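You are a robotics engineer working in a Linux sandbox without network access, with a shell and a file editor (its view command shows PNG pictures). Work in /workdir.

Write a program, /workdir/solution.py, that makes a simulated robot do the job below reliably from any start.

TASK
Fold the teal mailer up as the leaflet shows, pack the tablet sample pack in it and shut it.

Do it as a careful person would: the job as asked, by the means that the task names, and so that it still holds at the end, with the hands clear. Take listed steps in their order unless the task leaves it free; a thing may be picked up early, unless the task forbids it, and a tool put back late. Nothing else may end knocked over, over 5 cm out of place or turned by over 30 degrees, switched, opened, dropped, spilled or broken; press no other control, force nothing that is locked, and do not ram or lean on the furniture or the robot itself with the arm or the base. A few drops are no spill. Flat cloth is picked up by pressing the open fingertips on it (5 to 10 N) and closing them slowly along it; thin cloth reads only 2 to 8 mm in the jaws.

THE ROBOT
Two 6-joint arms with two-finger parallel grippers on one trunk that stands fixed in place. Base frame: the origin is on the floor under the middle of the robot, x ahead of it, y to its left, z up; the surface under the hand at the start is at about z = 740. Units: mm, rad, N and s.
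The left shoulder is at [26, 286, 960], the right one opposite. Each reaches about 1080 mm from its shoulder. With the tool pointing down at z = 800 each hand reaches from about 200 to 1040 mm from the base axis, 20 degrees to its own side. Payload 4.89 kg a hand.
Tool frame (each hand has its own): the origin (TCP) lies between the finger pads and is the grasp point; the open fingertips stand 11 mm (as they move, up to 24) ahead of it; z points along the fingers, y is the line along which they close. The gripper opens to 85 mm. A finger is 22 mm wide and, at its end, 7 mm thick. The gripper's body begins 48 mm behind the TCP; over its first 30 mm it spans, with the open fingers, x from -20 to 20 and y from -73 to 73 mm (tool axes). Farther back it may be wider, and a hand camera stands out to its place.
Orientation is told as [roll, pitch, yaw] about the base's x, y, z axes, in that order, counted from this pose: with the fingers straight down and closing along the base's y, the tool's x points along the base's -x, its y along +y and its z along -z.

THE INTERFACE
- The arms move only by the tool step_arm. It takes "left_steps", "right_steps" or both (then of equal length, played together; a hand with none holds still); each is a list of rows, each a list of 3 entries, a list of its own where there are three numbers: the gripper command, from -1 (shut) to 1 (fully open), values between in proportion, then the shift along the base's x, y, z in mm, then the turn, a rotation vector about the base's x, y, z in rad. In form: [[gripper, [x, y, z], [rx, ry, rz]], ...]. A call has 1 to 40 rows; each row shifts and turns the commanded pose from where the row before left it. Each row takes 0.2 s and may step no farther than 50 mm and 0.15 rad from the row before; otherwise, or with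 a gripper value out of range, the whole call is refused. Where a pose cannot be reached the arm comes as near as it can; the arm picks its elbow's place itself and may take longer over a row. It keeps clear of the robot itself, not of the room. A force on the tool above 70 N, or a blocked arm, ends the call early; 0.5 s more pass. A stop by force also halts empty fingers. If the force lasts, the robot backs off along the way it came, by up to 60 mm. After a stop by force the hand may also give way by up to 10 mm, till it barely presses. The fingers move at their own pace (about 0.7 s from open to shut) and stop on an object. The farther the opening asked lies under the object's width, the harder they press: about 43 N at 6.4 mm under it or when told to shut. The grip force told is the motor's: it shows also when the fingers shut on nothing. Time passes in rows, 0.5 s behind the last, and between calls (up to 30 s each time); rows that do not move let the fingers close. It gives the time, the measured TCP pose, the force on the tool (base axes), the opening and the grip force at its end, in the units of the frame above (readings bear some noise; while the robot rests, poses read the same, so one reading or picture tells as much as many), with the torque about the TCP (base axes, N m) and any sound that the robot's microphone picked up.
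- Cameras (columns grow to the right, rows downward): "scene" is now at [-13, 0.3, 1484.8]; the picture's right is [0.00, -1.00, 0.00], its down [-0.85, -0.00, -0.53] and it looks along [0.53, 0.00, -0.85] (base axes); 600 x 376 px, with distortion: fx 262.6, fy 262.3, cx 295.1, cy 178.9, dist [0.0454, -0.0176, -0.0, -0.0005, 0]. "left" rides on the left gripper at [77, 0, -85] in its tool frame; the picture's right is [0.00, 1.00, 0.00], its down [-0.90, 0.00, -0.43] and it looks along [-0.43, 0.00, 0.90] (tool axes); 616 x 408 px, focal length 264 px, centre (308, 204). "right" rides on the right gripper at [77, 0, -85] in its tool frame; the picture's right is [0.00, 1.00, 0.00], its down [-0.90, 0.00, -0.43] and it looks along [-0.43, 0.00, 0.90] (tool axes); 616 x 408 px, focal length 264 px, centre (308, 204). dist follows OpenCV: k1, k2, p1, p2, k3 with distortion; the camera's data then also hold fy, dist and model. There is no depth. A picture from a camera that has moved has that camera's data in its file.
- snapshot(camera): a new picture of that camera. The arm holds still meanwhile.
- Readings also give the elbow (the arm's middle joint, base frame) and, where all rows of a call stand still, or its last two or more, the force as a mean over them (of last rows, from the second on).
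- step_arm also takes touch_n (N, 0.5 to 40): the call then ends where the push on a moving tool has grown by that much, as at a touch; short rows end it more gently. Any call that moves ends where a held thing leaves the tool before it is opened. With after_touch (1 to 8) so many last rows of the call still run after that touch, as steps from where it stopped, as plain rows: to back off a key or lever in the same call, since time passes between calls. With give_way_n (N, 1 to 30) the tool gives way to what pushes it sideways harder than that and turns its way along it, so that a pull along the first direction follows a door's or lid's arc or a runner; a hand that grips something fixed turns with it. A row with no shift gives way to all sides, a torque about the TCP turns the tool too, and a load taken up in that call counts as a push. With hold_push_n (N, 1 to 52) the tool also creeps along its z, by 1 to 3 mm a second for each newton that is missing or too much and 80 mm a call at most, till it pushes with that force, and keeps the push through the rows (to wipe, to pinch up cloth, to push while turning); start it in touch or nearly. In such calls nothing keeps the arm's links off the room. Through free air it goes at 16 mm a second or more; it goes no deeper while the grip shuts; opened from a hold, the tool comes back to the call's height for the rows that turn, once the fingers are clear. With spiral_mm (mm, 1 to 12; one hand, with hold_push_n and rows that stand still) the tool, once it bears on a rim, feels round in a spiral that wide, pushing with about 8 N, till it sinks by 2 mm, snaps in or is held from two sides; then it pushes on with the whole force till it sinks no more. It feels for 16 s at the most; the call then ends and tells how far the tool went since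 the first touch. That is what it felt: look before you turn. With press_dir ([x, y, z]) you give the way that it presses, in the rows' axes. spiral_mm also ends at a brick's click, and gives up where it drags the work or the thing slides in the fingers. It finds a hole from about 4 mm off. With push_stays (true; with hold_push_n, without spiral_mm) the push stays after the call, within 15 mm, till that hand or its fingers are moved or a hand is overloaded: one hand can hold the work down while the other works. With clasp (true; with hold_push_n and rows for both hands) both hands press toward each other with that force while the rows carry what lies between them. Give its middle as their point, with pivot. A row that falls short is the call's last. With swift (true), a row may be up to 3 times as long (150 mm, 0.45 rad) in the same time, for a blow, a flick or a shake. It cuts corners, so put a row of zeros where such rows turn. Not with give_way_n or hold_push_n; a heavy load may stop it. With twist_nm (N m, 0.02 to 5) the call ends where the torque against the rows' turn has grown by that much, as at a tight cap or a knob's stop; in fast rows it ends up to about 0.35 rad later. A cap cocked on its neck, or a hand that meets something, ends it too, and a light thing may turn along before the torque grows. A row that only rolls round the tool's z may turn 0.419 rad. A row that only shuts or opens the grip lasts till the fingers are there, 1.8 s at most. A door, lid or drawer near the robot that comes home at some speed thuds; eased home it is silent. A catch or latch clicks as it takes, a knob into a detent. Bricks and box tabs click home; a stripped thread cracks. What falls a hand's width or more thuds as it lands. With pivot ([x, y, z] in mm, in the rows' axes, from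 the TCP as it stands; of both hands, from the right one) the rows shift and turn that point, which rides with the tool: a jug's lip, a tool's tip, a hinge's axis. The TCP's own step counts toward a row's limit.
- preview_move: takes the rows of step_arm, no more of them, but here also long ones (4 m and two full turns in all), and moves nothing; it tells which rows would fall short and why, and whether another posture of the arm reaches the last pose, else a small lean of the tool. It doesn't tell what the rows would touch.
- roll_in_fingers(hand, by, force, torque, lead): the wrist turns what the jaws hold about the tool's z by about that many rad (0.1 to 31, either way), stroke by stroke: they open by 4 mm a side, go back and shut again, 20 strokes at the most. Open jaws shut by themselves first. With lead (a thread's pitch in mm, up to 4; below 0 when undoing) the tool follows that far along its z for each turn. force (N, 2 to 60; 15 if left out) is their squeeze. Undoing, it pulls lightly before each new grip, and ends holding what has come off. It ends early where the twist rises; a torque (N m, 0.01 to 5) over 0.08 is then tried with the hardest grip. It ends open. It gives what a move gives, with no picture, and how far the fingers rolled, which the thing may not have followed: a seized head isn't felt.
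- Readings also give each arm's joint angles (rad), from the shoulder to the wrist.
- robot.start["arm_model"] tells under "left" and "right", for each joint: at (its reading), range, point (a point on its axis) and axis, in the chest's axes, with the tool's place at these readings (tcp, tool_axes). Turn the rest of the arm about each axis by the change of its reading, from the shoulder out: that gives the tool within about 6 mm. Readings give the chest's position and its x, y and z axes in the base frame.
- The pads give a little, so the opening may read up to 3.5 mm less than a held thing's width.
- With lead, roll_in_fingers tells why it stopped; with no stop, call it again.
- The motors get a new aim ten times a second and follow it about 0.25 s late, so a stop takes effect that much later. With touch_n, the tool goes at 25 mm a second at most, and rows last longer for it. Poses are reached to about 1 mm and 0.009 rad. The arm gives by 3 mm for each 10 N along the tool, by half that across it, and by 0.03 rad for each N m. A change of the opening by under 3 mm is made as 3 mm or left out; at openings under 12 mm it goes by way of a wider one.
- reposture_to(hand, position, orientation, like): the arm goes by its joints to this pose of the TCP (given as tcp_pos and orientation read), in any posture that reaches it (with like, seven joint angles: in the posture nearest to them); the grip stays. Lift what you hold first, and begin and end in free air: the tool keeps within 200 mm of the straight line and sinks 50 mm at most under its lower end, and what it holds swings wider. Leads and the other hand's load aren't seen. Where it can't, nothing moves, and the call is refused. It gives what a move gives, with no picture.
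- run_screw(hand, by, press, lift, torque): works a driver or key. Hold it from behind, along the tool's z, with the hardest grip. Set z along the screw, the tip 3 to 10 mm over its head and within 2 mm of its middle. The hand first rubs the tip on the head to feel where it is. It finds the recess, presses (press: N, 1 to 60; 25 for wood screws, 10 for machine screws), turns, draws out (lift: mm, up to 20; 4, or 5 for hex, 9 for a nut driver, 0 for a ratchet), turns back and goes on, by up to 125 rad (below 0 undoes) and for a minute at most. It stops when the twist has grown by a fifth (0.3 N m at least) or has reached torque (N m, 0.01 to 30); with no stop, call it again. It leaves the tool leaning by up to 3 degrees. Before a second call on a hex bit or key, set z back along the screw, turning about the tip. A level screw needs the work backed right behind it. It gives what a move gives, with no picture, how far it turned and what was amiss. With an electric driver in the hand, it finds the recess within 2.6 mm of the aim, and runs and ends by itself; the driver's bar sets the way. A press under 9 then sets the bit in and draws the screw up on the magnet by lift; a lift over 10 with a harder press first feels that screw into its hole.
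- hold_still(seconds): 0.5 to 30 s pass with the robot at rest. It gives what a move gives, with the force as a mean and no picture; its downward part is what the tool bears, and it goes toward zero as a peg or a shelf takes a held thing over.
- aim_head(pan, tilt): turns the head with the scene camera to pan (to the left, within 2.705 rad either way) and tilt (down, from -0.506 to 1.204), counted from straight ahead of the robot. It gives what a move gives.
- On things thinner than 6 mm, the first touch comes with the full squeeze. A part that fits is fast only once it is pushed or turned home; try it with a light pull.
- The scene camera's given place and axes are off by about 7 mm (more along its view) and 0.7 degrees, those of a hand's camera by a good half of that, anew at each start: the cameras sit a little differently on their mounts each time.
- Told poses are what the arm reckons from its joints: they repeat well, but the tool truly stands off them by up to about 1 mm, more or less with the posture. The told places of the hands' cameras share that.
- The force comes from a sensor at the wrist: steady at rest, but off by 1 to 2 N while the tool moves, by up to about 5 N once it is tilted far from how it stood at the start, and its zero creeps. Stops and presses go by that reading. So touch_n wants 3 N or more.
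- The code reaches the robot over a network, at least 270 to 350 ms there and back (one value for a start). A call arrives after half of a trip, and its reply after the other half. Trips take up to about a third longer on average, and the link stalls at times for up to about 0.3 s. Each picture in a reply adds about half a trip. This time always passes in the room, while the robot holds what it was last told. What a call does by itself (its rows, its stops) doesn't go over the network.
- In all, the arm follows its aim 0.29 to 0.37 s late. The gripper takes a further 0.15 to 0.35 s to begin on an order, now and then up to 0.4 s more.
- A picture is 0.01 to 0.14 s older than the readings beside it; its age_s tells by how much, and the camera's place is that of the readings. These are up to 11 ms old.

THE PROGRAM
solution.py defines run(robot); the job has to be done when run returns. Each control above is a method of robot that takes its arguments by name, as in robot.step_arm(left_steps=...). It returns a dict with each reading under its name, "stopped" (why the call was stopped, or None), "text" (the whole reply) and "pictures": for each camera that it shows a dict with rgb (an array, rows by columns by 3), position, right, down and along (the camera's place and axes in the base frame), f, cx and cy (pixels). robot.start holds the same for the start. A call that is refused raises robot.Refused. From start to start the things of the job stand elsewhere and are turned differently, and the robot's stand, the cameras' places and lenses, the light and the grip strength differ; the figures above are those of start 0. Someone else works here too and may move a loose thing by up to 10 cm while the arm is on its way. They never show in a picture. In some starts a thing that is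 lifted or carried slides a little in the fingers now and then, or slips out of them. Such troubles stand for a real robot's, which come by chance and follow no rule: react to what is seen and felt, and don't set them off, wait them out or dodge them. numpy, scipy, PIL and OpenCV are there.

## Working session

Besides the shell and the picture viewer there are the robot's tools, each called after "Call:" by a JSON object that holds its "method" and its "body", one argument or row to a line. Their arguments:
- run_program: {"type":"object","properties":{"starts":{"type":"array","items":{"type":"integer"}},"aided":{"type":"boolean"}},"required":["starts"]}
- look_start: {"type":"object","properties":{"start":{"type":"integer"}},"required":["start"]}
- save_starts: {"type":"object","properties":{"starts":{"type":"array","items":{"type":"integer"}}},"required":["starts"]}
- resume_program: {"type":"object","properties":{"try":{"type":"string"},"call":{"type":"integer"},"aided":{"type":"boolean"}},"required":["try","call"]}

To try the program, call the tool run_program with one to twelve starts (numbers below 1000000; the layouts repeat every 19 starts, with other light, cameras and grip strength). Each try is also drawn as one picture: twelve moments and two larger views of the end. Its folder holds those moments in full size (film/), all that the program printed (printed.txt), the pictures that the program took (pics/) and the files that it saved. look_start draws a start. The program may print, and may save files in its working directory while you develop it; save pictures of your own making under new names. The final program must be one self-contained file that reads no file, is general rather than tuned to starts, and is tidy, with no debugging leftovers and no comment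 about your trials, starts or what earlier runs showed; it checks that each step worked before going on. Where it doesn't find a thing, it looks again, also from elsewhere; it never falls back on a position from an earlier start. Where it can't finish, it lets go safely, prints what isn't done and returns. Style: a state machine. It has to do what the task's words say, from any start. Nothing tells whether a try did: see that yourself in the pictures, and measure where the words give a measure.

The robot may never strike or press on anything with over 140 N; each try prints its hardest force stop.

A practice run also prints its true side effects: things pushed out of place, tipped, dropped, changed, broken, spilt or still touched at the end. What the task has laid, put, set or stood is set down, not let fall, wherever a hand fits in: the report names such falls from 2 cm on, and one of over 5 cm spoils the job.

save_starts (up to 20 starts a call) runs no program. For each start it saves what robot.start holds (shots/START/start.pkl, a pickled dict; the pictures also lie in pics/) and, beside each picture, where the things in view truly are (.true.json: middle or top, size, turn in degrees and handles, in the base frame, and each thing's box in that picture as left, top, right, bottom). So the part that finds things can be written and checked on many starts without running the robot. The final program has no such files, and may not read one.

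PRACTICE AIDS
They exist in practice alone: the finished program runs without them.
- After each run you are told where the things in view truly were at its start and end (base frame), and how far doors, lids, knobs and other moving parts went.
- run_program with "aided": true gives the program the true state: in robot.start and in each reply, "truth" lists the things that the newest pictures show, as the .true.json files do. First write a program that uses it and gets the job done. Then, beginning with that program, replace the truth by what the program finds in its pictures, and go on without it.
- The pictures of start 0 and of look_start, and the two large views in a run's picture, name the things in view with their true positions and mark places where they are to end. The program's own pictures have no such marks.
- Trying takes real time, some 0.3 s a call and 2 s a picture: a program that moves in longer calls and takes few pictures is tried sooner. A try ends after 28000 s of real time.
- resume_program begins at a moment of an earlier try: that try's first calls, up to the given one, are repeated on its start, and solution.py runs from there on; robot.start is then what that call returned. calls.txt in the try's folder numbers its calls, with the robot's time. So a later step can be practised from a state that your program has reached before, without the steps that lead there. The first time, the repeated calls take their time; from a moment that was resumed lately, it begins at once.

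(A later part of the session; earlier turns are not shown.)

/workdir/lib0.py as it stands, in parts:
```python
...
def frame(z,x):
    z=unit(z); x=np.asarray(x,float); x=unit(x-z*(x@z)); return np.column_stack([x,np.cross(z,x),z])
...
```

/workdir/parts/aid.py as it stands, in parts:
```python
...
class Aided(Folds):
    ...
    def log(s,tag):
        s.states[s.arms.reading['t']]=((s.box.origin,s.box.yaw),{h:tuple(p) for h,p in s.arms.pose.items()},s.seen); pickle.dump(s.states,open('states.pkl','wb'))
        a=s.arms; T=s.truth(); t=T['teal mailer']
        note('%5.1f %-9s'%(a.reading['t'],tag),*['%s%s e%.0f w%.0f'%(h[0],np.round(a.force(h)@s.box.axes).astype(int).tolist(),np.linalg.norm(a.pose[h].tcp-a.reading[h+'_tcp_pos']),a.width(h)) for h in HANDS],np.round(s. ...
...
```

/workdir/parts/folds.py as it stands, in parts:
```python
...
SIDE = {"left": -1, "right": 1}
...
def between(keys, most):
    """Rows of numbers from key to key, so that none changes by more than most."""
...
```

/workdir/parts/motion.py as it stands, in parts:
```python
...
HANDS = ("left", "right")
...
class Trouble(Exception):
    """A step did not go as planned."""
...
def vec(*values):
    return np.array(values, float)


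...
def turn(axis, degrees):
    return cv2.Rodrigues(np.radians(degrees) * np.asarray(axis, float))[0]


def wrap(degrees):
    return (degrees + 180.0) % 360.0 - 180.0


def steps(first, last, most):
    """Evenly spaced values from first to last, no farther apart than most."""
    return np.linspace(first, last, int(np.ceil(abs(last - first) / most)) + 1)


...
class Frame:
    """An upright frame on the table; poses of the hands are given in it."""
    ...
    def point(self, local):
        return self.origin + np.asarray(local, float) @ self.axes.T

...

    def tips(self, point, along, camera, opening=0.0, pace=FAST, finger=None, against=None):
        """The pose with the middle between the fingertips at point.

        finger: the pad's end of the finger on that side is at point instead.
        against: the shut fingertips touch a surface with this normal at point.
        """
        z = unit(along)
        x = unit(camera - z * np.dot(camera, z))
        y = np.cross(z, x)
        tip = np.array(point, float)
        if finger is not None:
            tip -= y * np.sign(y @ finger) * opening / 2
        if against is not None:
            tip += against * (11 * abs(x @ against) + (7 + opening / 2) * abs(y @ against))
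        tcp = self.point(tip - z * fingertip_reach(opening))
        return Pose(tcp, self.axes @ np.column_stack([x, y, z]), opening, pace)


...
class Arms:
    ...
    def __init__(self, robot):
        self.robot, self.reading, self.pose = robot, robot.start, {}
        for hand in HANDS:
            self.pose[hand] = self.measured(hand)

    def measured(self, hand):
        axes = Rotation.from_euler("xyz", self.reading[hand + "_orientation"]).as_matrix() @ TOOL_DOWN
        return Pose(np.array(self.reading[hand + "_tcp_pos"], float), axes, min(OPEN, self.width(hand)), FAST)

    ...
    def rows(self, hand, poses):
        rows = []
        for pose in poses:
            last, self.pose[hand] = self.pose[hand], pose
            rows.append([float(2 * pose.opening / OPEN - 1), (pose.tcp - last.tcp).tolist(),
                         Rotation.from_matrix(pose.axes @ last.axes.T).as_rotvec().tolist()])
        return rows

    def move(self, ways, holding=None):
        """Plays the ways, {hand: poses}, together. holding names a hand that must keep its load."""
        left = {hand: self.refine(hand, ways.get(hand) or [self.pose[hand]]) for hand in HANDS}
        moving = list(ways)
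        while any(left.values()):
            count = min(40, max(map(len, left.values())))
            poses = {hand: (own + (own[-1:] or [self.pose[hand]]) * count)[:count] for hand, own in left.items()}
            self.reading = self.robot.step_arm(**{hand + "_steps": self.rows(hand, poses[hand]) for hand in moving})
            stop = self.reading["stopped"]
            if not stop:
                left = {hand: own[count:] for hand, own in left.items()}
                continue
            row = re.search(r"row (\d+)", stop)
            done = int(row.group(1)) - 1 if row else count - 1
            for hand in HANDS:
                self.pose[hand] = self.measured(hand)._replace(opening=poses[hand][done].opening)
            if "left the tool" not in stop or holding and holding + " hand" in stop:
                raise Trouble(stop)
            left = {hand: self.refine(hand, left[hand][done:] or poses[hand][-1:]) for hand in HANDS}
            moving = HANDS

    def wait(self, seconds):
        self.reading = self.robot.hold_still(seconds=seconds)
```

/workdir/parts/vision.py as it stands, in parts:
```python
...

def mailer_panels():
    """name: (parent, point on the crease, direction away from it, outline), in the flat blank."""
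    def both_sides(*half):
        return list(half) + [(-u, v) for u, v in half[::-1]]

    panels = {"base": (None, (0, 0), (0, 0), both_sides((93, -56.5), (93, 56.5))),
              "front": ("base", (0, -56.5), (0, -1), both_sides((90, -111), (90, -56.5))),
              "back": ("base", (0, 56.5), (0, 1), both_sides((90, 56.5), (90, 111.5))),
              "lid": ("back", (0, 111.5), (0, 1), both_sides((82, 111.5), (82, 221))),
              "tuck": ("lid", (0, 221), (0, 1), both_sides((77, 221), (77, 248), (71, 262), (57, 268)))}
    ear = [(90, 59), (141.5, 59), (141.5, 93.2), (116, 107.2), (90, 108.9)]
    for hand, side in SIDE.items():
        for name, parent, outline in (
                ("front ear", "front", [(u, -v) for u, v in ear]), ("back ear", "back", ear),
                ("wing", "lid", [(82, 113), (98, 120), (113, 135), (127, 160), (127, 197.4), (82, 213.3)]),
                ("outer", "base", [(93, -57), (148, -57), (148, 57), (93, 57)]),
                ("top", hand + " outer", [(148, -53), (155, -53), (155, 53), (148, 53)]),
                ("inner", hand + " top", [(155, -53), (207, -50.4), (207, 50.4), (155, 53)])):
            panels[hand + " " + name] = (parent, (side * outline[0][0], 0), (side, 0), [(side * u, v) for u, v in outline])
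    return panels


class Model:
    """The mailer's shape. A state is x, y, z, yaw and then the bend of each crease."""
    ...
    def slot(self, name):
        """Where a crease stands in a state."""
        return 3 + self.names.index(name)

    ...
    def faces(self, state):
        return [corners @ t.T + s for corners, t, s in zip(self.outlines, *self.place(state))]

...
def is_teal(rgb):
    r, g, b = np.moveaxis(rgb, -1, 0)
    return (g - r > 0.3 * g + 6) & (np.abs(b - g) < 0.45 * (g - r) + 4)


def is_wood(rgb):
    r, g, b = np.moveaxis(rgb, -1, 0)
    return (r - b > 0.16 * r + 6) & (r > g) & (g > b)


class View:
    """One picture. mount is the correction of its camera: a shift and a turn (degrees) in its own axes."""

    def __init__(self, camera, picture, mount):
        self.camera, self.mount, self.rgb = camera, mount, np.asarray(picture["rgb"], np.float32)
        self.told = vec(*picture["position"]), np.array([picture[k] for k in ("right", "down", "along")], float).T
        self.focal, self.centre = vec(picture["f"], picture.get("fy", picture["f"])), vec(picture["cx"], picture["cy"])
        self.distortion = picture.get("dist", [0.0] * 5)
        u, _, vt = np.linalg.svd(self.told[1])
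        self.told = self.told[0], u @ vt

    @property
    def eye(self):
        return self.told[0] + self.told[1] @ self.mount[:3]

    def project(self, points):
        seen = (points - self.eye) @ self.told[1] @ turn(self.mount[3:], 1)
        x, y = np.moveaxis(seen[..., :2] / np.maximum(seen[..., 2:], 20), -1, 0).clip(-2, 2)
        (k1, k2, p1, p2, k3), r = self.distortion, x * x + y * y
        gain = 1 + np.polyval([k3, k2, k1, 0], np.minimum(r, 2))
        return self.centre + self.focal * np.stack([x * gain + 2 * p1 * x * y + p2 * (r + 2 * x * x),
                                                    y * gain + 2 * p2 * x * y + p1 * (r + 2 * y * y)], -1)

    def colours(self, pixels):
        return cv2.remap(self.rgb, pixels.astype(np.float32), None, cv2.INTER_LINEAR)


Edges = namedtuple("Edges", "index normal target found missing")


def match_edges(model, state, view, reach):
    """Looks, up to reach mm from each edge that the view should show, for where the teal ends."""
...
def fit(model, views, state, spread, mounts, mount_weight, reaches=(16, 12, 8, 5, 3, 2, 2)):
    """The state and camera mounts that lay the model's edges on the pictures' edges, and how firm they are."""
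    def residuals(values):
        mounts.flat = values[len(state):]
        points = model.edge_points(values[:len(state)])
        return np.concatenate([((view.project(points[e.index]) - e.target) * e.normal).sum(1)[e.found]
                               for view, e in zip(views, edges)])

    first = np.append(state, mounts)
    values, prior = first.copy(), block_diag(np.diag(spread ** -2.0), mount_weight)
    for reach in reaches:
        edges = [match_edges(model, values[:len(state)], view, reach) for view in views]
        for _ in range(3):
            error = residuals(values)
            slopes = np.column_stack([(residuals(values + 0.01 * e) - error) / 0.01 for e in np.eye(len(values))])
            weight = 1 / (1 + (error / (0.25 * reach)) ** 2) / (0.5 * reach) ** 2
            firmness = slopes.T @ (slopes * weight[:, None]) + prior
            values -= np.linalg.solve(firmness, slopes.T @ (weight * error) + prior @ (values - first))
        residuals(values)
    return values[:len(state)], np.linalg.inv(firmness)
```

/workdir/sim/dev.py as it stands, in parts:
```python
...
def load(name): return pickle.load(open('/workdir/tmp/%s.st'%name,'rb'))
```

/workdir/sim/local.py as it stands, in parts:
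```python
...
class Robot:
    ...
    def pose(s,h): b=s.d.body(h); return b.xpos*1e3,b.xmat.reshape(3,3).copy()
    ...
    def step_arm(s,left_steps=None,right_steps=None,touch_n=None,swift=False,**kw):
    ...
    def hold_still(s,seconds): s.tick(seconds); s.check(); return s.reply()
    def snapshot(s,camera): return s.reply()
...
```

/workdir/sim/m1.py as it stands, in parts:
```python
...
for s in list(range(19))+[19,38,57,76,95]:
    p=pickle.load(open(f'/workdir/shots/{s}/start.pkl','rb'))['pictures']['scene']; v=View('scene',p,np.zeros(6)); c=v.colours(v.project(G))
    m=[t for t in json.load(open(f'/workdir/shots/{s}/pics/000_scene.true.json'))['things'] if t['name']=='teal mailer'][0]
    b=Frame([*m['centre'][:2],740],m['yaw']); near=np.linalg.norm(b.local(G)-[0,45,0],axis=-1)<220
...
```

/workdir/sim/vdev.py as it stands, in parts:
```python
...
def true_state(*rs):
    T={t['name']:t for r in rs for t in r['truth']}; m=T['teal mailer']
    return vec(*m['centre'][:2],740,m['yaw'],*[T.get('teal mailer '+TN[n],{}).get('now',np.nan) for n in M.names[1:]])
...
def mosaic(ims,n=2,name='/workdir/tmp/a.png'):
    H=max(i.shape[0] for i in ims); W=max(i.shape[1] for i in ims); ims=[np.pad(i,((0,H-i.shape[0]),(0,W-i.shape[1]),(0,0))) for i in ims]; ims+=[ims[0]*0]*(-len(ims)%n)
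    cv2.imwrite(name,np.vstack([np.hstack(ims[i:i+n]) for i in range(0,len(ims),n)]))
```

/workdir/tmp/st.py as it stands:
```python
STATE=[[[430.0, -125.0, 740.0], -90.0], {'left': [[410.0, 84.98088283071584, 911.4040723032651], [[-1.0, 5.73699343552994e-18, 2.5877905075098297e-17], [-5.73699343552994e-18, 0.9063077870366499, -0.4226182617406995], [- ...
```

```bash
cd /workdir && python - <<'E'
s=open('parts/motion.py').read()
s=s.replace('''        self.robot, self.reading, self.pose = robot, robot.start, {}
        for hand in HANDS:
            self.pose[hand] = self.measured(hand)
''','''        self.robot, self.reading, self.clicks = robot, robot.start, 0
        self.pose = {hand: self.measured(hand) for hand in HANDS}

    def read(self, reading):
        self.reading = reading
        self.clicks += (reading.get("heard") or "").count("click")
''')
s=s.replace('''self.reading = self.robot.step_arm(**{hand + "_steps": self.rows(hand, poses[hand]) for hand in moving})''','''self.read(self.robot.step_arm(**{hand + "_steps": self.rows(hand, poses[hand]) for hand in moving}))''')
s=s.replace("self.reading = self.robot.hold_still(seconds=seconds)","self.read(self.robot.hold_still(seconds=seconds))")
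s=s.replace('''    def tips(self, point''','''    def near(self, frame, distance, degrees):
        return np.linalg.norm(frame.origin - self.origin) < distance and abs(wrap(frame.yaw - self.yaw)) < degrees

    def tips(self, point''')
open('parts/motion.py','w').write(s)

s=open('parts/vision.py').read()
s=s.replace("return (r - b > 0.16 * r + 6) & (r > g) & (g > b)","return (r - b > 0.26 * r + 3) & (r > g) & (g > b) & (r > 50)")
s=s.replace('''class View:''','''def is_blue(rgb):
    r, g, b = np.moveaxis(rgb, -1, 0)
    return (b - r > 0.45 * b + 10) & (b - g > 0.25 * b)


def mailer_evidence(rgb):
    """1 where the mailer is, -1 where it is not, and less where a hand or an arm may hide it."""
    return np.select([is_teal(rgb), is_wood(rgb), rgb.min(-1) > 150], [1.0, -1.0, -0.3]).astype(np.float32)


def pack_evidence(rgb):
    return np.select([is_blue(rgb), is_wood(rgb) | is_teal(rgb), rgb.max(-1) > 70], [1.0, -1.0, 0.8]).astype(np.float32)


def painted(shape, polygons):
    """A mask of the convex hulls of these sets of pixels."""
    mask = np.zeros(shape[:2], np.uint8)
    for corners in polygons:
        cv2.fillConvexPoly(mask, cv2.convexHull(np.round(corners * 16).astype(np.int32)), 1, shift=4)
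    return mask


def on_grid(points):
    return (points[..., :2] - GRID[0, 0]) / CELL


def pack_corners(pack):
    return pack.point([(u, v, z) for u in (-0.5, 0.5) for v in (-0.5, 0.5) for z in (0, 1)] * PACK)


class View:''')
s=s.replace('''def mailer_panels():''','''CAMERAS = ("scene",) + HANDS
TABLE = 740.0
PACK = vec(110, 52, 28)
CELL = 5.0
GRID = np.stack(np.meshgrid(np.arange(50, 1200, CELL), np.arange(-800, 700, CELL)), -1)


def mailer_panels():''')
s=s.replace('''

Edges = namedtuple''','''
    def from_above(self, level):
        """The picture laid on the grid at this height; black where it shows nothing."""
        return self.colours(self.project(np.dstack([GRID, np.full(GRID.shape[:2], level)])))

    def shadow(self, solids, level):
        """The cells at this height that these convex solids hide."""
        eye = self.eye
        return painted(GRID.shape, [on_grid(eye + (s - eye) * (level - eye[2]) / (s[:, 2:] - eye[2])) for s in solids])


Edges = namedtuple''')
s+='''

class Sight:
    """Keeps what the cameras have told: the mailer's state, the pack's place and their own mounts."""

    MOUNT_SPREAD = vec(7, 7, 10, 0.7, 0.7, 0.7, *[4, 4, 4, 0.4, 0.4, 0.4] * 2)

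    def __init__(self, robot):
        self.robot, self.model, self.pack, self.views = robot, Model(), None, []
        self.mounts, self.mount_weight = np.zeros((len(CAMERAS), 6)), np.diag(self.MOUNT_SPREAD ** -2)
        self.state = vec(*GRID.mean((0, 1)), TABLE, 0, *[0] * len(self.model.creases))

    @property
    def box(self):
        return Frame(self.state[:3], self.state[3])

    @box.setter
    def box(self, frame):
        self.state[:4] = *frame.origin, frame.yaw

    def bend(self, name):
        return self.state[self.model.slot(name)]

    def expect(self, bends):
        for name, bend in bends.items():
            self.state[self.model.slot(name)] = bend

    def snap(self, cameras=CAMERAS):
        self.views = [View(camera, self.robot.snapshot(camera=camera)["pictures"][camera], self.mounts[CAMERAS.index(camera)])
                      for camera in cameras]
        return self.views

    def search(self, view, distance, degrees):
        """The state in which the mailer, shifted and turned up to so much, best covers the teal in a view."""
        level, (column, row) = self.state[2], np.round(on_grid(self.state)).astype(int)
        evidence, best = mailer_evidence(view.from_above(level)), (-np.inf, None)
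        shifts = GRID - GRID[row, column]
        for yaw in steps(-degrees, degrees, 4):
            state = self.state + np.eye(len(self.state))[3] * yaw
            shadow = view.shadow(self.model.faces(state), level).astype(np.float32)
            score = cv2.filter2D(evidence, -1, shadow, anchor=(int(column), int(row)), borderType=cv2.BORDER_CONSTANT)
            score[np.linalg.norm(shifts, axis=-1) > distance] = -np.inf
            state[:2] += shifts.reshape(-1, 2)[score.argmax()]
            best = max(best, (score.max(), state), key=lambda found: found[0])
        return best[1]

    def support(self, views, state, reach=2.5):
        """How many of the edge points that should show are there, and how many are not."""
        edges = [match_edges(self.model, state, view, reach) for view in views]
        return sum(e.found.sum() for e in edges), sum(e.missing.sum() for e in edges)

    def choose(self, views, state, names, options):
        """The state with those bends of the named creases, out of the options, that agree best with the views."""
        def agreement(trial):
            faces, (found, missing) = self.model.faces(trial), self.support(views, trial, 4)
            covered = sum((e * painted(e.shape, map(view.project, faces))).sum() for view, e in zip(views, evidence))
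            return covered / 40 + found - missing

        evidence, trials = [mailer_evidence(view.rgb) for view in views], np.tile(state, (len(options), 1))
        trials[:, [self.model.slot(name) for name in names]] = np.reshape(options, (len(options), -1))
        return max(trials, key=agreement)

    def refined(self, views, state, doubts):
        for names, options in doubts:
            state = self.choose(views, state, names, options)
        spread = np.append(vec(10, 10, 0.01, 4), np.where(np.abs(state[4:]) < 0.5, 1.0, 3.0))
        spread[[self.model.slot(name) for names, _ in doubts for name in names]] = 8
        mounts = self.mounts.copy()
        state, _ = fit(self.model, views, state, spread, self.mounts, self.mount_weight)
        found, missing = self.support(views, state)
        self.mounts[:] = mounts
        return state, found, missing

    def look(self, cameras=CAMERAS, doubts=()):
        """Finds the mailer anew. doubts: (creases, their possible bends) for what has just been folded."""
        views = self.snap(cameras)
        results = [self.refined(views, self.state, doubts)]
        state, found, missing = results[0]
        if missing > 0.1 * found or found < 60:
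            results.append(self.refined(views, self.search(views[0], 150, 48), doubts))
        state, found, missing = max(results, key=lambda result: result[1] - result[2])
        self.note(state, found, missing, len(results))
        if missing > 0.35 * found or found < 40:
            raise Trouble("the mailer does not show as expected")
        self.state = state

    def note(self, *a):
        pass

    def calibrate(self, views):
        """Finds the flat blank, and with it how the cameras truly sit."""
        self.mounts[:] = 0
        spread = np.append(vec(20, 20, 1, 5), np.full(len(self.model.creases), 0.01))
        state, doubt = fit(self.model, views, self.search(views[0], 900, 180), spread, self.mounts,
                           np.diag(self.MOUNT_SPREAD ** -2), (24, 20, 16, 12, 8, 5, 3, 2, 2))
        for view in views:
            found, missing = self.support([view], state)
            self.note(state, found, missing, view.camera)
            if missing > 0.25 * found or found < 50:
                raise Trouble("the views of the flat blank do not agree")
        self.state, self.mount_weight = state, np.linalg.inv(doubt[len(state):, len(state):])

    def find_pack(self, view, level, near=None):
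        """The pack's frame, lying at this height, or None. near: a point within 200 mm of it."""
        def cover(place):
            mask = painted(evidence.shape, [view.project(pack_corners(Frame((*place[:2], level), place[2])))])
            return mask, (evidence * mask).sum()

        evidence, best = pack_evidence(view.rgb), (0.0, None)
        _, _, stats, middles = cv2.connectedComponentsWithStats(is_blue(view.from_above(level + PACK[2] / 2)).astype(np.uint8))
        for middle in GRID[0, 0] + CELL * middles[1:][stats[1:, cv2.CC_STAT_AREA] > 25]:
            if near is not None and np.linalg.norm(middle - near[:2]) > 200:
                continue
            place = max((vec(*middle, yaw) for yaw in range(0, 180, 15)), key=lambda p: cover(p)[1])
            for stride in [8] * 5 + [4, 4, 4, 2, 2, 2, 1, 1, 1, 0.5, 0.5]:
                place = max([place] + [place + stride * sign * e for e in np.eye(3) for sign in (-1, 1)], key=lambda p: cover(p)[1])
            mask, _ = cover(place)
            if mask.sum() > 100:
                rim = cv2.dilate(mask, np.ones((9, 9), np.uint8)) > cv2.dilate(mask, np.ones((3, 3), np.uint8))
                score = evidence[mask > 0].mean() - evidence[rim].mean()
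                best = max(best, (score, Frame((*place[:2], level), place[2])), key=lambda found: found[0])
        self.score = best[0]
        return best[1] if best[0] > 1.1 else None
'''
open('parts/vision.py','w').write(s)
E
cat > parts/plan.py <<'E'
from vision import *

PLATFORM = 170.0                   # the robot's own stand ends here
SHOULDERS = {"left": vec(60, 420), "right": vec(60, -420)}
MIDDLE = vec(0, 45, 0)             # of the flat blank
HAND_ROOM = [(-275, -75), (275, -75), (275, 130), (190, 250), (80, 285), (-80, 285), (-150, 215), (-200, 125), (-275, 60)]
FEET = [(-205, -55), (-205, 55), (130, -70), (130, 60), (0, 220)]


def border(corners, spacing=15):
    """Points all along a polygon that lies on the table."""
    corners = [(*corner, 0) for corner in corners]
    return np.array(between(corners + corners[:1], spacing))


def depth(mask):
    """The distance from each cell to the edge of a mask; negative outside it."""
    inside, outside = (cv2.distanceTransform(m.astype(np.uint8), cv2.DIST_L2, 5) for m in (mask, ~mask))
    return CELL * (inside - outside)


def disc(radius):
    return cv2.getStructuringElement(cv2.MORPH_ELLIPSE, (2 * int(radius / CELL) + 1,) * 2)


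def lookup(field, points):
    cells = np.clip(np.round(on_grid(points)).astype(int), 0, np.array(field.shape[::-1]) - 1)
    return field[cells[..., 1], cells[..., 0]]


def least(field, points, yaw):
    """For each cell, the least of a field over these points of a frame that stands on the cell."""
    cells = np.round((points @ turn(Z, yaw).T)[:, :2] / CELL).astype(int)
    half = np.abs(cells).max()
    kernel = np.zeros((2 * half + 1,) * 2, np.uint8)
    kernel[cells[:, 1] + half, cells[:, 0] + half] = 1
    return cv2.erode(field, kernel, borderType=cv2.BORDER_CONSTANT, borderValue=-1000)


def glide(first, last):
    """Frames from one to the other; the blank turns about its middle."""
    keys = [(*first.point(MIDDLE), 4 * first.yaw), (*last.point(MIDDLE), 4 * (first.yaw + wrap(last.yaw - first.yaw)))]
    keys[1] = keys[1][:3] + (keys[1][3] + 1e-6,)
    return [Frame(key[:3] - turn(Z, key[3] / 4) @ MIDDLE, key[3] / 4) for key in between(keys, 20)[1:]]


class Table:
    """A map of the table: support is the distance from its edge, room that from the things on it."""

    def __init__(self, sight, views):
        self.level, self.outline = sight.state[2], sight.model.points[sight.model.cut][::3]
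        solids = sight.model.faces(sight.state) + [pack_corners(sight.pack)]
        around = np.linalg.norm(GRID - sight.box.point(MIDDLE)[:2], axis=-1) < 220
        wood, brown = np.zeros((2, *around.shape), bool)
        for view in views:
            above = view.from_above(self.level)
            r, g, b = np.moveaxis(np.log(cv2.GaussianBlur(above, (0, 0), 0.7) + 5), -1, 0)
            tone = np.dstack([r - g, g - b, g])
            wood |= (np.abs(tone - np.median(tone[around & is_wood(above)], 0)) < (0.07, 0.15, 0.35)).all(-1)
            brown |= is_wood(above)
        ours = cv2.dilate(views[0].shadow(solids, self.level), disc(15)) > 0
        _, parts = cv2.connectedComponents(cv2.morphologyEx(wood.astype(np.uint8), cv2.MORPH_OPEN, disc(10)), connectivity=4)
        top = np.isin(parts, np.unique(parts[around & (parts > 0)]))
        top = painted(top.shape, [np.argwhere(top)[:, ::-1]]) > 0
        self.support = depth(top)
        things = np.where(self.support > 15, ~wood, ~brown) & ~ours
        things = cv2.morphologyEx(things.astype(np.uint8), cv2.MORPH_OPEN, np.ones((2, 2), np.uint8)) > 0
        self.room = depth(~things & (GRID[..., 0] > PLATFORM))

    def best(self, score, yaws):
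        """The frame at which score(yaw), a map, is highest."""
        maps = np.array([score(yaw) for yaw in yaws])
        index, row, column = np.unravel_index(maps.argmax(), maps.shape)
        return Frame((*GRID[row, column], self.level), yaws[index])

    def work_place(self):
        """Where the mailer has room to be folded, with its lid away from the robot and in reach of both hands."""
        def score(yaw):
            value = np.minimum(least(self.room, border(HAND_ROOM), yaw), 30) + 2 * np.minimum(least(self.support, border(FEET), yaw), 15)
            for hand, shoulder in SHOULDERS.items():
                for wrist in ((60, -60, 0), (380, 0, 0), (60, 200, 0)):
                    reach = np.linalg.norm(GRID + (turn(Z, yaw) @ (wrist * vec(SIDE[hand], 1, 1)))[:2] - shoulder, axis=-1)
                    value += np.minimum(0, np.minimum(reach - 330, 850 - reach))
            return value - 0.03 * np.linalg.norm(GRID - (450, -100), axis=-1) - 0.4 * abs(yaw + 90)

        return self.best(score, np.arange(-135, -44, 5))

    def route(self, first, last):
        """Frames that slide the blank to an open spot, turn it there and slide it on."""
        def through(spot):
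            a, b = (Frame(spot - f.axes @ MIDDLE, f.yaw) for f in (first, last))
            return glide(first, a) + glide(a, b) + glide(b, last)

        def cost(frames):
            room = lookup(self.room, np.array([f.point(self.outline) for f in frames])).min(1)
            support = lookup(self.support, np.array([f.origin for f in frames]))
            return (np.maximum(30 - room, 0) ** 2).sum() + (np.maximum(60 - support, 0) ** 2).sum() + 10 * len(frames)

        offsets = steps(-105, 105, 15)
        return min((through(last.point(MIDDLE) + vec(x, y, 0)) for x in offsets for y in offsets), key=cost)

    def free_of(self, frames, work):
        """The distance from all that the blank and the hands need on their way through these frames."""
        needed = [f.point(border(corners)) for f in frames for corners in BLANK_PARTS]
        needed += [frames[0].point(border(FRONT_ROOM)), work.point(border(HAND_ROOM))]
        return depth(painted(GRID.shape, map(on_grid, needed)) == 0)

    def pack_margin(self, free, yaw):
        """A map of how much room a pack has to spare, with the hand that grips it."""
        pack = border([(-55, -26), (55, -26), (55, 26), (-55, 26)], 10)
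        hand = border([(-55, -65), (55, -65), (55, 65), (-55, 65)])
        return np.min([least(free, pack, yaw), least(self.support, 0.6 * pack, yaw), least(self.room, hand, yaw)], 0)

    def pack_place(self, free, pack):
        """A spot near the pack where it is out of the way."""
        line = [lookup(self.room, pack.origin[:2] + share * (GRID - pack.origin[:2])) for share in steps(0, 1, 0.05)]
        detour = np.maximum(min(70, line[0].min()) - np.min(line, 0), 0) + 0.04 * np.linalg.norm(GRID - pack.origin[:2], axis=-1)
        detour += np.maximum(330 - np.linalg.norm(GRID - SHOULDERS["left"], axis=-1), 0)
        return self.best(lambda yaw: np.minimum(self.pack_margin(free, yaw), 25) - detour, pack.yaw + np.arange(-75, 91, 15))


BLANK_PARTS = [[(-210, -57), (-141, -111), (141, -111), (210, -57), (210, 57), (141, 109), (-141, 109), (-210, 57)],
               [(-127, 109), (127, 109), (127, 200), (70, 268), (-70, 268), (-127, 200)]]
FRONT_ROOM = [(-70, -190), (70, -190), (70, 0), (-70, 0)]
E
cat > sim/p1.py <<'E'
from vdev import *
from plan import *
import json
ims=[]
for s in eval(sys.argv[1]):
    S=Sight(None); t0=time.time()
    p=pickle.load(open(f'/workdir/shots/{s}/start.pkl','rb'))['pictures']['scene']; v=View('scene',p,S.mounts[0])
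    T={t['name']:t for t in json.load(open(f'/workdir/shots/{s}/pics/000_scene.true.json'))['things']}; m=T['teal mailer']; k=T['tablet sample pack']
    S.calibrate([v]); t1=time.time(); S.pack=S.find_pack(v,740); t2=time.time()
    tb=Table(S,[v]); w=tb.work_place(); r=tb.route(S.box,w); free=tb.free_of([S.box]+r,w); now=lookup(tb.pack_margin(free,S.pack.yaw),S.pack.origin); pp=tb.pack_place(free,S.pack)
    print(s,(S.state[:2]-m['centre'][:2]).round(),round(wrap(S.state[3]-m['yaw'])),'pack',(S.pack.origin[:2]-k['centre'][:2]).round(),round(wrap(2*(S.pack.yaw-k['yaw']))/2),round(S.score,2),'| work',w.origin[:2],w.yaw,'room',lookup(tb.room,w.point(border(HAND_ROOM))).min().round(),'supp',lookup(tb.support,w.point(border(FEET))).min().round(),'route',len(r),min(lookup(tb.room,f.point(tb.outline)).min() for f in r).round(),'pack',now.round(),'->',lookup(tb.pack_margin(free,pp.yaw),pp.origin).round(),'t %.1f %.1f %.1f'%(t1-t0,t2-t1,time.time()-t2))
    im=v.from_above(740)[...,::-1].astype('u1').copy(); im[tb.room<=0]=im[tb.room<=0]*.5+[0,0,127]; im[abs(tb.support)<=5]=0; im[abs(free)<=5]=(255,255,255)
    cv2.polylines(im,[on_grid(w.point(border(HAND_ROOM))).astype('i4')],1,(255,0,0)); cv2.polylines(im,[on_grid(w.point(border(c))).astype('i4') for c in BLANK_PARTS],1,(0,255,255))
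    cv2.polylines(im,[cv2.convexHull(on_grid(pack_corners(pp)).astype('i4'))],1,(255,0,255) if now<5 else (128,128,128))
    im=np.ascontiguousarray(im.transpose(1,0,2)[::-1,::-1][25:,30:-15]); im=cv2.resize(im,None,fx=1.5,fy=1.5); cv2.putText(im,str(s),(5,20),0,.7,(0,255,0),2); ims.append(im)
mosaic(ims,5)
E
cd sim && python p1.py "range(19)"
```

```text
0 [-11.  -0.] 0 pack [-9. -3.] 0 1.59 | work [ 420. -120.] -90.0 room 30.0 supp 70.0 route 9 29.0 pack -97.0 -> 25.0 t 2.3 0.2 0.9
1 [-11. -13.] 0 pack [ -4. -15.] -2 1.69 | work [ 405. -110.] -85.0 room 15.0 supp 90.0 route 23 30.0 pack -40.0 -> 25.0 t 1.8 0.2 0.9Traceback (most recent call last):
  File "/workdir/sim/p1.py", line 10, in <module>
    tb=Table(S,[v]); w=tb.work_place(); r=tb.route(S.box,w); free=tb.free_of([S.box]+r,w); now=lookup(tb.pack_margin(free,S.pack.yaw),S.pack.origin); pp=tb.pack_place(free,S.pack)
  File "/workdir/parts/plan.py", line 52, in __init__
    solids = sight.model.faces(sight.state) + [pack_corners(sight.pack)]
                                               ~~~~~~~~~~~~^^^^^^^^^^^^
  File "/workdir/parts/vision.py", line 126, in pack_corners
    return pack.point([(u, v, z) for u in (-0.5, 0.5) for v in (-0.5, 0.5) for z in (0, 1)] * PACK)
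           ^^^^^^^^^^
AttributeError: 'NoneType' object has no attribute 'point'
```

View /workdir/tmp/a.png

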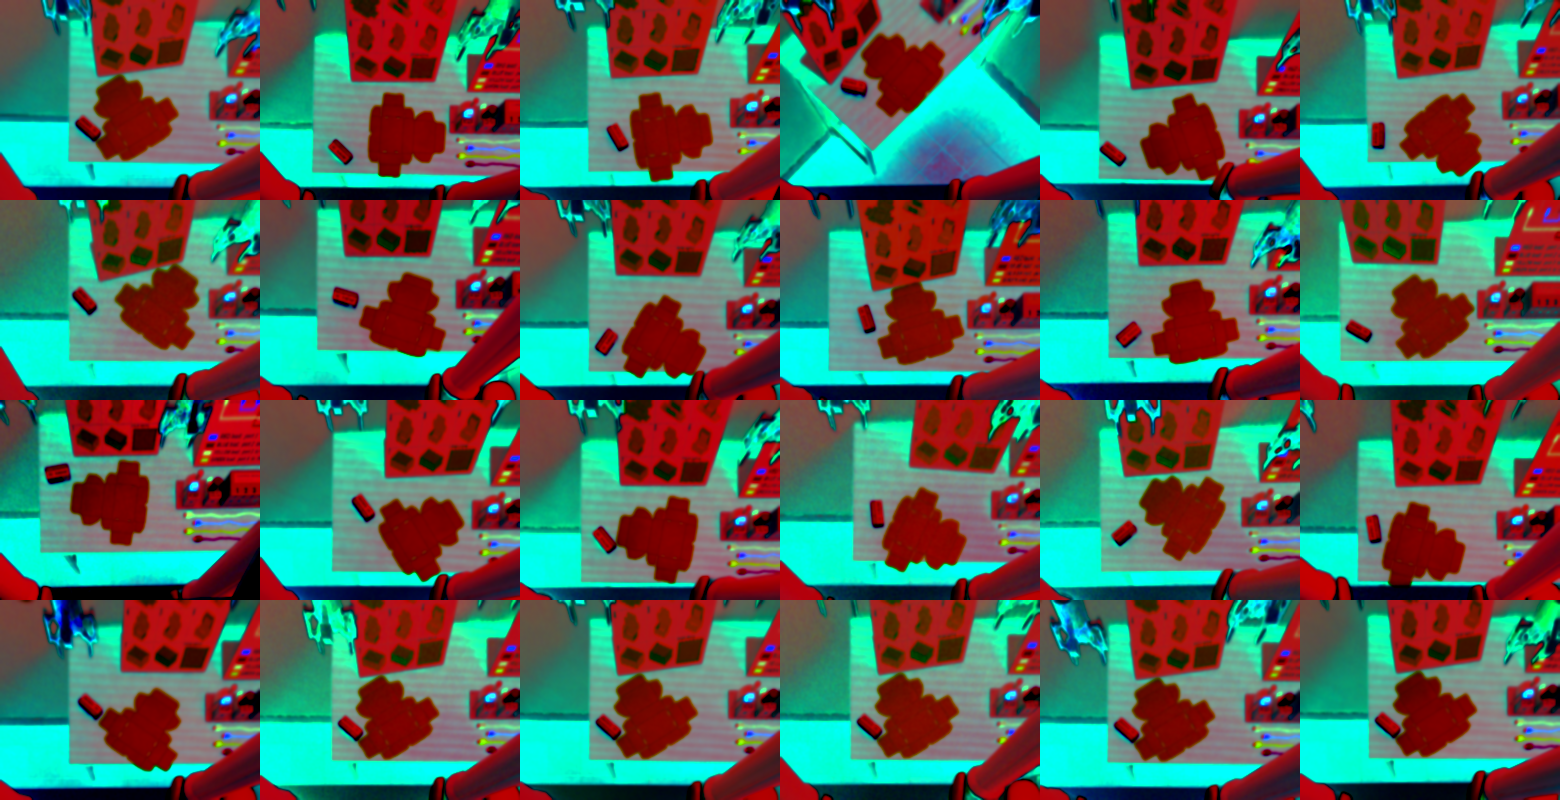

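```bash
cd /workdir/sim && cat > m2.py <<'E'
from vdev import *
import json
ims=[]
for s in list(range(19))+[19,38,57,76,95,114,133,152,171,190,209]:
    p=pickle.load(open(f'/workdir/shots/{s}/start.pkl','rb'))['pictures']['scene']; v=View('scene',p,np.zeros(6))
    T={t['name']:t for t in json.load(open(f'/workdir/shots/{s}/pics/000_scene.true.json'))['things']}; k=T['tablet sample pack']
    a,b=v.project(vec(*k['centre'])).astype(int); c=v.rgb[b-26:b+26,a-26:a+26]
    e=np.select([is_blue(c)[...,None],is_teal(c)[...,None],is_wood(c)[...,None]],[(255,0,0),(160,160,0),(0,128,255)],255)
    ims.append(cv2.resize(np.hstack([c[...,::-1],e]).astype('u1'),None,fx=3,fy=3,interpolation=0))
mosaic(ims,5)
E
python m2.py
```

```text
(no output)
```

View /workdir/tmp/a.png

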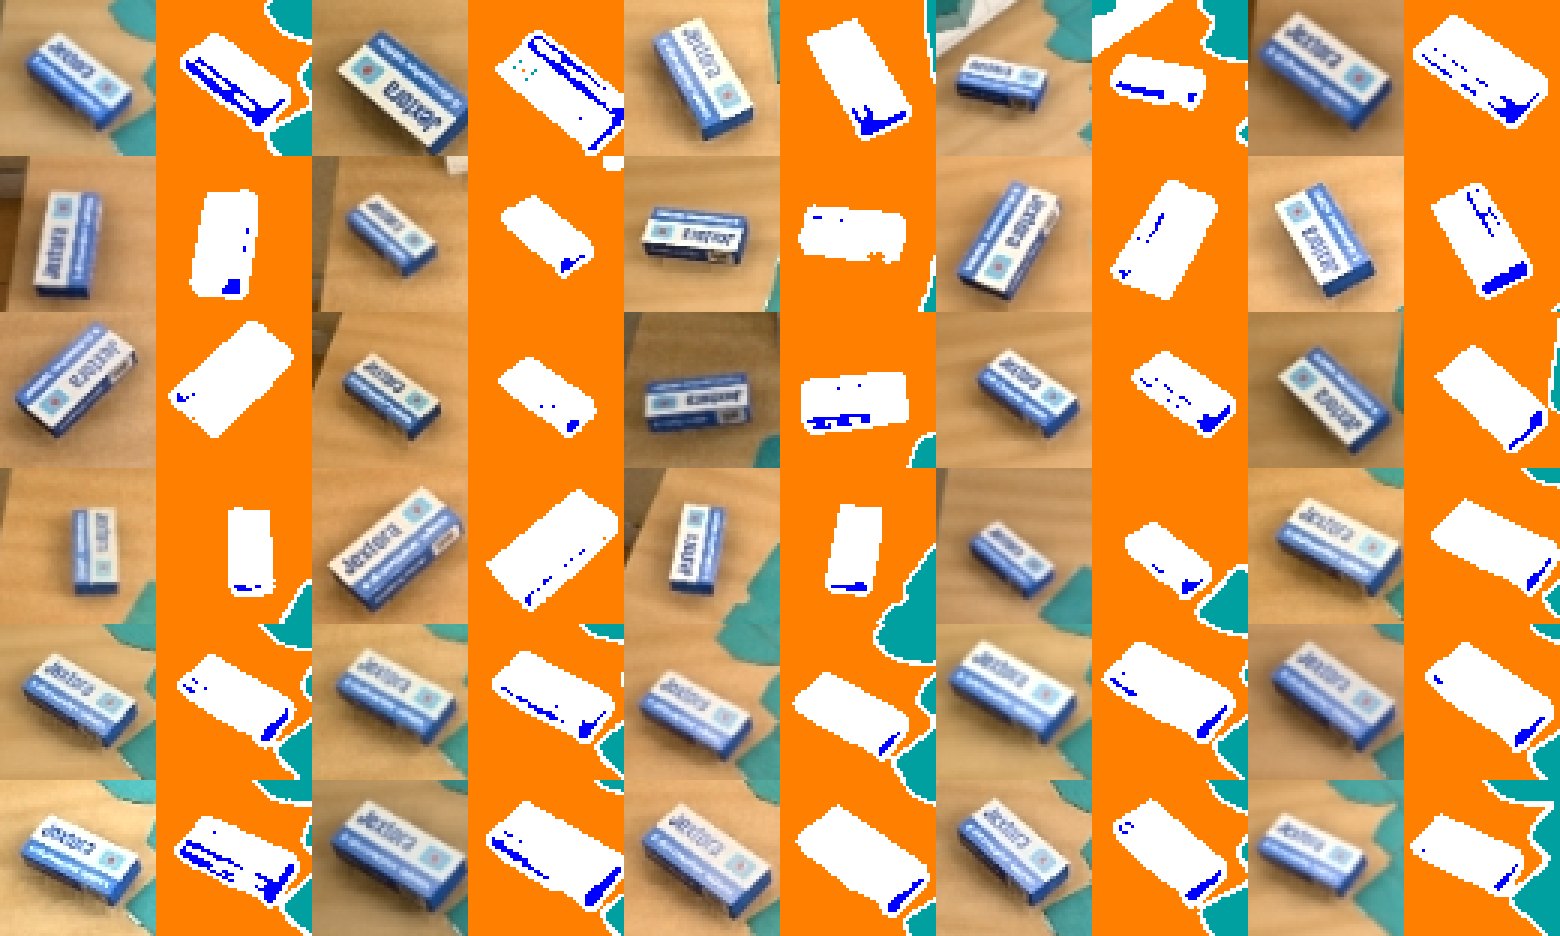

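```bash
cd /workdir && python - <<'E'
s=open('parts/vision.py').read()
s=s.replace("return (b - r > 0.45 * b + 10) & (b - g > 0.25 * b)","return (b - r > 0.15 * b + 5) & (b - g > 0.1 * b + 3) & (b - g > 0.8 * (g - r))")
s=s.replace("""        _, _, stats, middles = cv2.connectedComponentsWithStats(is_blue(view.from_above(level + PACK[2] / 2)).astype(np.uint8))
        for middle in GRID[0, 0] + CELL * middles[1:][stats[1:, cv2.CC_STAT_AREA] > 25]:""","""        blue = cv2.dilate(is_blue(view.from_above(level + PACK[2] / 2)).astype(np.uint8), np.ones((3, 3), np.uint8))
        _, _, stats, middles = cv2.connectedComponentsWithStats(blue)
        areas = stats[:, cv2.CC_STAT_AREA] * CELL ** 2
        for middle in GRID[0, 0] + CELL * middles[(areas > 1500) & (areas < 16000)]:""")
open('parts/vision.py','w').write(s)
E
cd sim && python p1.py "range(19)"
```

```text
0 [-11.  -0.] 0 pack [-6. -2.] 0 1.65 | work [ 420. -145.] -90.0 room 30.0 supp 70.0 route 10 45.0 pack -90.0 -> 25.0 t 2.3 0.2 0.9
1 [-11. -13.] 0 pack [ -3. -16.] -1 1.74 | work [ 405. -110.] -85.0 room 15.0 supp 90.0 route 23 30.0 pack -50.0 -> 25.0 t 2.1 0.2 0.9
2 [-9.  2.] 1 pack [-8. -0.] -1 1.75 | work [ 390. -100.] -90.0 room 30.0 supp 85.0 route 21 35.0 pack -119.0 -> 22.0 t 1.9 0.2 0.8
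3 [ 4. 19.] 0 pack [ 4. 17.] 0 1.68 | work [600. -45.] -45.0 room 35.0 supp 14.0 route 7 42.0 pack -105.0 -> 25.0 t 1.8 0.1 0.7
4 [ 3. -3.] 0 pack [ 8. -5.] 1 1.78 | work [ 365. -140.] -85.0 room 10.0 supp 84.0 route 26 10.0 pack -20.0 -> 25.0 t 1.9 0.2 0.9
5 [ 3. 10.] 1 pack [-2.  7.] 2 1.79 | work [ 425. -100.] -90.0 room 30.0 supp 55.0 route 33 36.0 pack -50.0 -> 25.0 t 1.6 0.2 1.0
6 [-5.  0.] 0 pack [-7. -0.] -1 1.66 | work [ 385. -130.] -90.0 room 30.0 supp 25.0 route 15 32.0 pack 7.0 -> 25.0 t 1.9 0.1 1.0
7 [-1.  8.] 0 pack [2. 5.] -1 1.67 | work [ 450. -100.] -90.0 room 50.0 supp 35.0 route 8 85.0 pack -56.0 -> 25.0 t 1.9 0.2 0.9
8 [-6.  7.] 0 pack [-1.  3.] 1 1.76 | work [ 400. -100.] -90.0 room 30.0 supp 95.0 route 27 30.0 pack -105.0 -> 25.0 t 1.8 0.2 0.9
9 [1. 6.] 0 pack [0. 3.] -1 1.86 | work [385. -90.] -90.0 room 14.0 supp 71.0 route 7 29.0 pack -85.0 -> 25.0 t 1.9 0.2 0.8
10 [4. 1.] 0 pack [ 5. -1.] 0 1.82 | work [ 430. -105.] -90.0 room 30.0 supp 65.0 route 9 32.0 pack -104.0 -> 25.0 t 2.1 0.3 0.8
11 [-3.  3.] 0 pack [ 0. -0.] -4 1.56 | work [435. -25.] -90.0 room 30.0 supp 70.0 route 12 35.0 pack -65.0 -> 5.0 t 1.9 0.3 0.8
12 [-1. 11.] 1 pack [-6. 12.] 1 1.84 | work [450. -20.] -90.0 room 30.0 supp 35.0 route 23 48.0 pack -14.0 -> 5.0 t 1.9 0.4 0.9
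13 [-10.  -6.] 0 pack [ -6. -10.] -4 1.73 | work [ 385. -100.] -90.0 room 30.0 supp 80.0 route 19 36.0 pack -105.0 -> 18.0 t 2.1 0.2 0.8
14 [-10.  -8.] 0 pack [ -7. -13.] -2 1.74 | work [ 380. -130.] -90.0 room 5.0 supp 105.0 route 21 7.0 pack -75.0 -> 5.0 t 1.8 0.2 0.8
15 [ -6. -11.] -1 pack [ -4. -11.] -1 1.74 | work [ 440. -105.] -90.0 room 30.0 supp 84.0 route 26 45.0 pack -119.0 -> 25.0 t 1.9 0.2 1.0
16 [-5. -1.] 0 pack [-5. -4.] 3 1.73 | work [ 385. -120.] -90.0 room 30.0 supp 80.0 route 19 29.0 pack -75.0 -> 10.0 t 2.0 0.2 0.9
17 [-5.  4.] 0 pack [-6.  3.] 0 1.79 | work [ 370. -135.] -85.0 room 20.0 supp 105.0 route 30 10.0 pack -58.0 -> 25.0 t 2.1 0.2 1.1
18 [-11.   4.] 1 pack [-11.   5.] 2 1.6 | work [ 445. -100.] -90.0 room 30.0 supp 90.0 route 11 43.0 pack -81.0 -> 25.0 t 2.1 0.2 0.9
```

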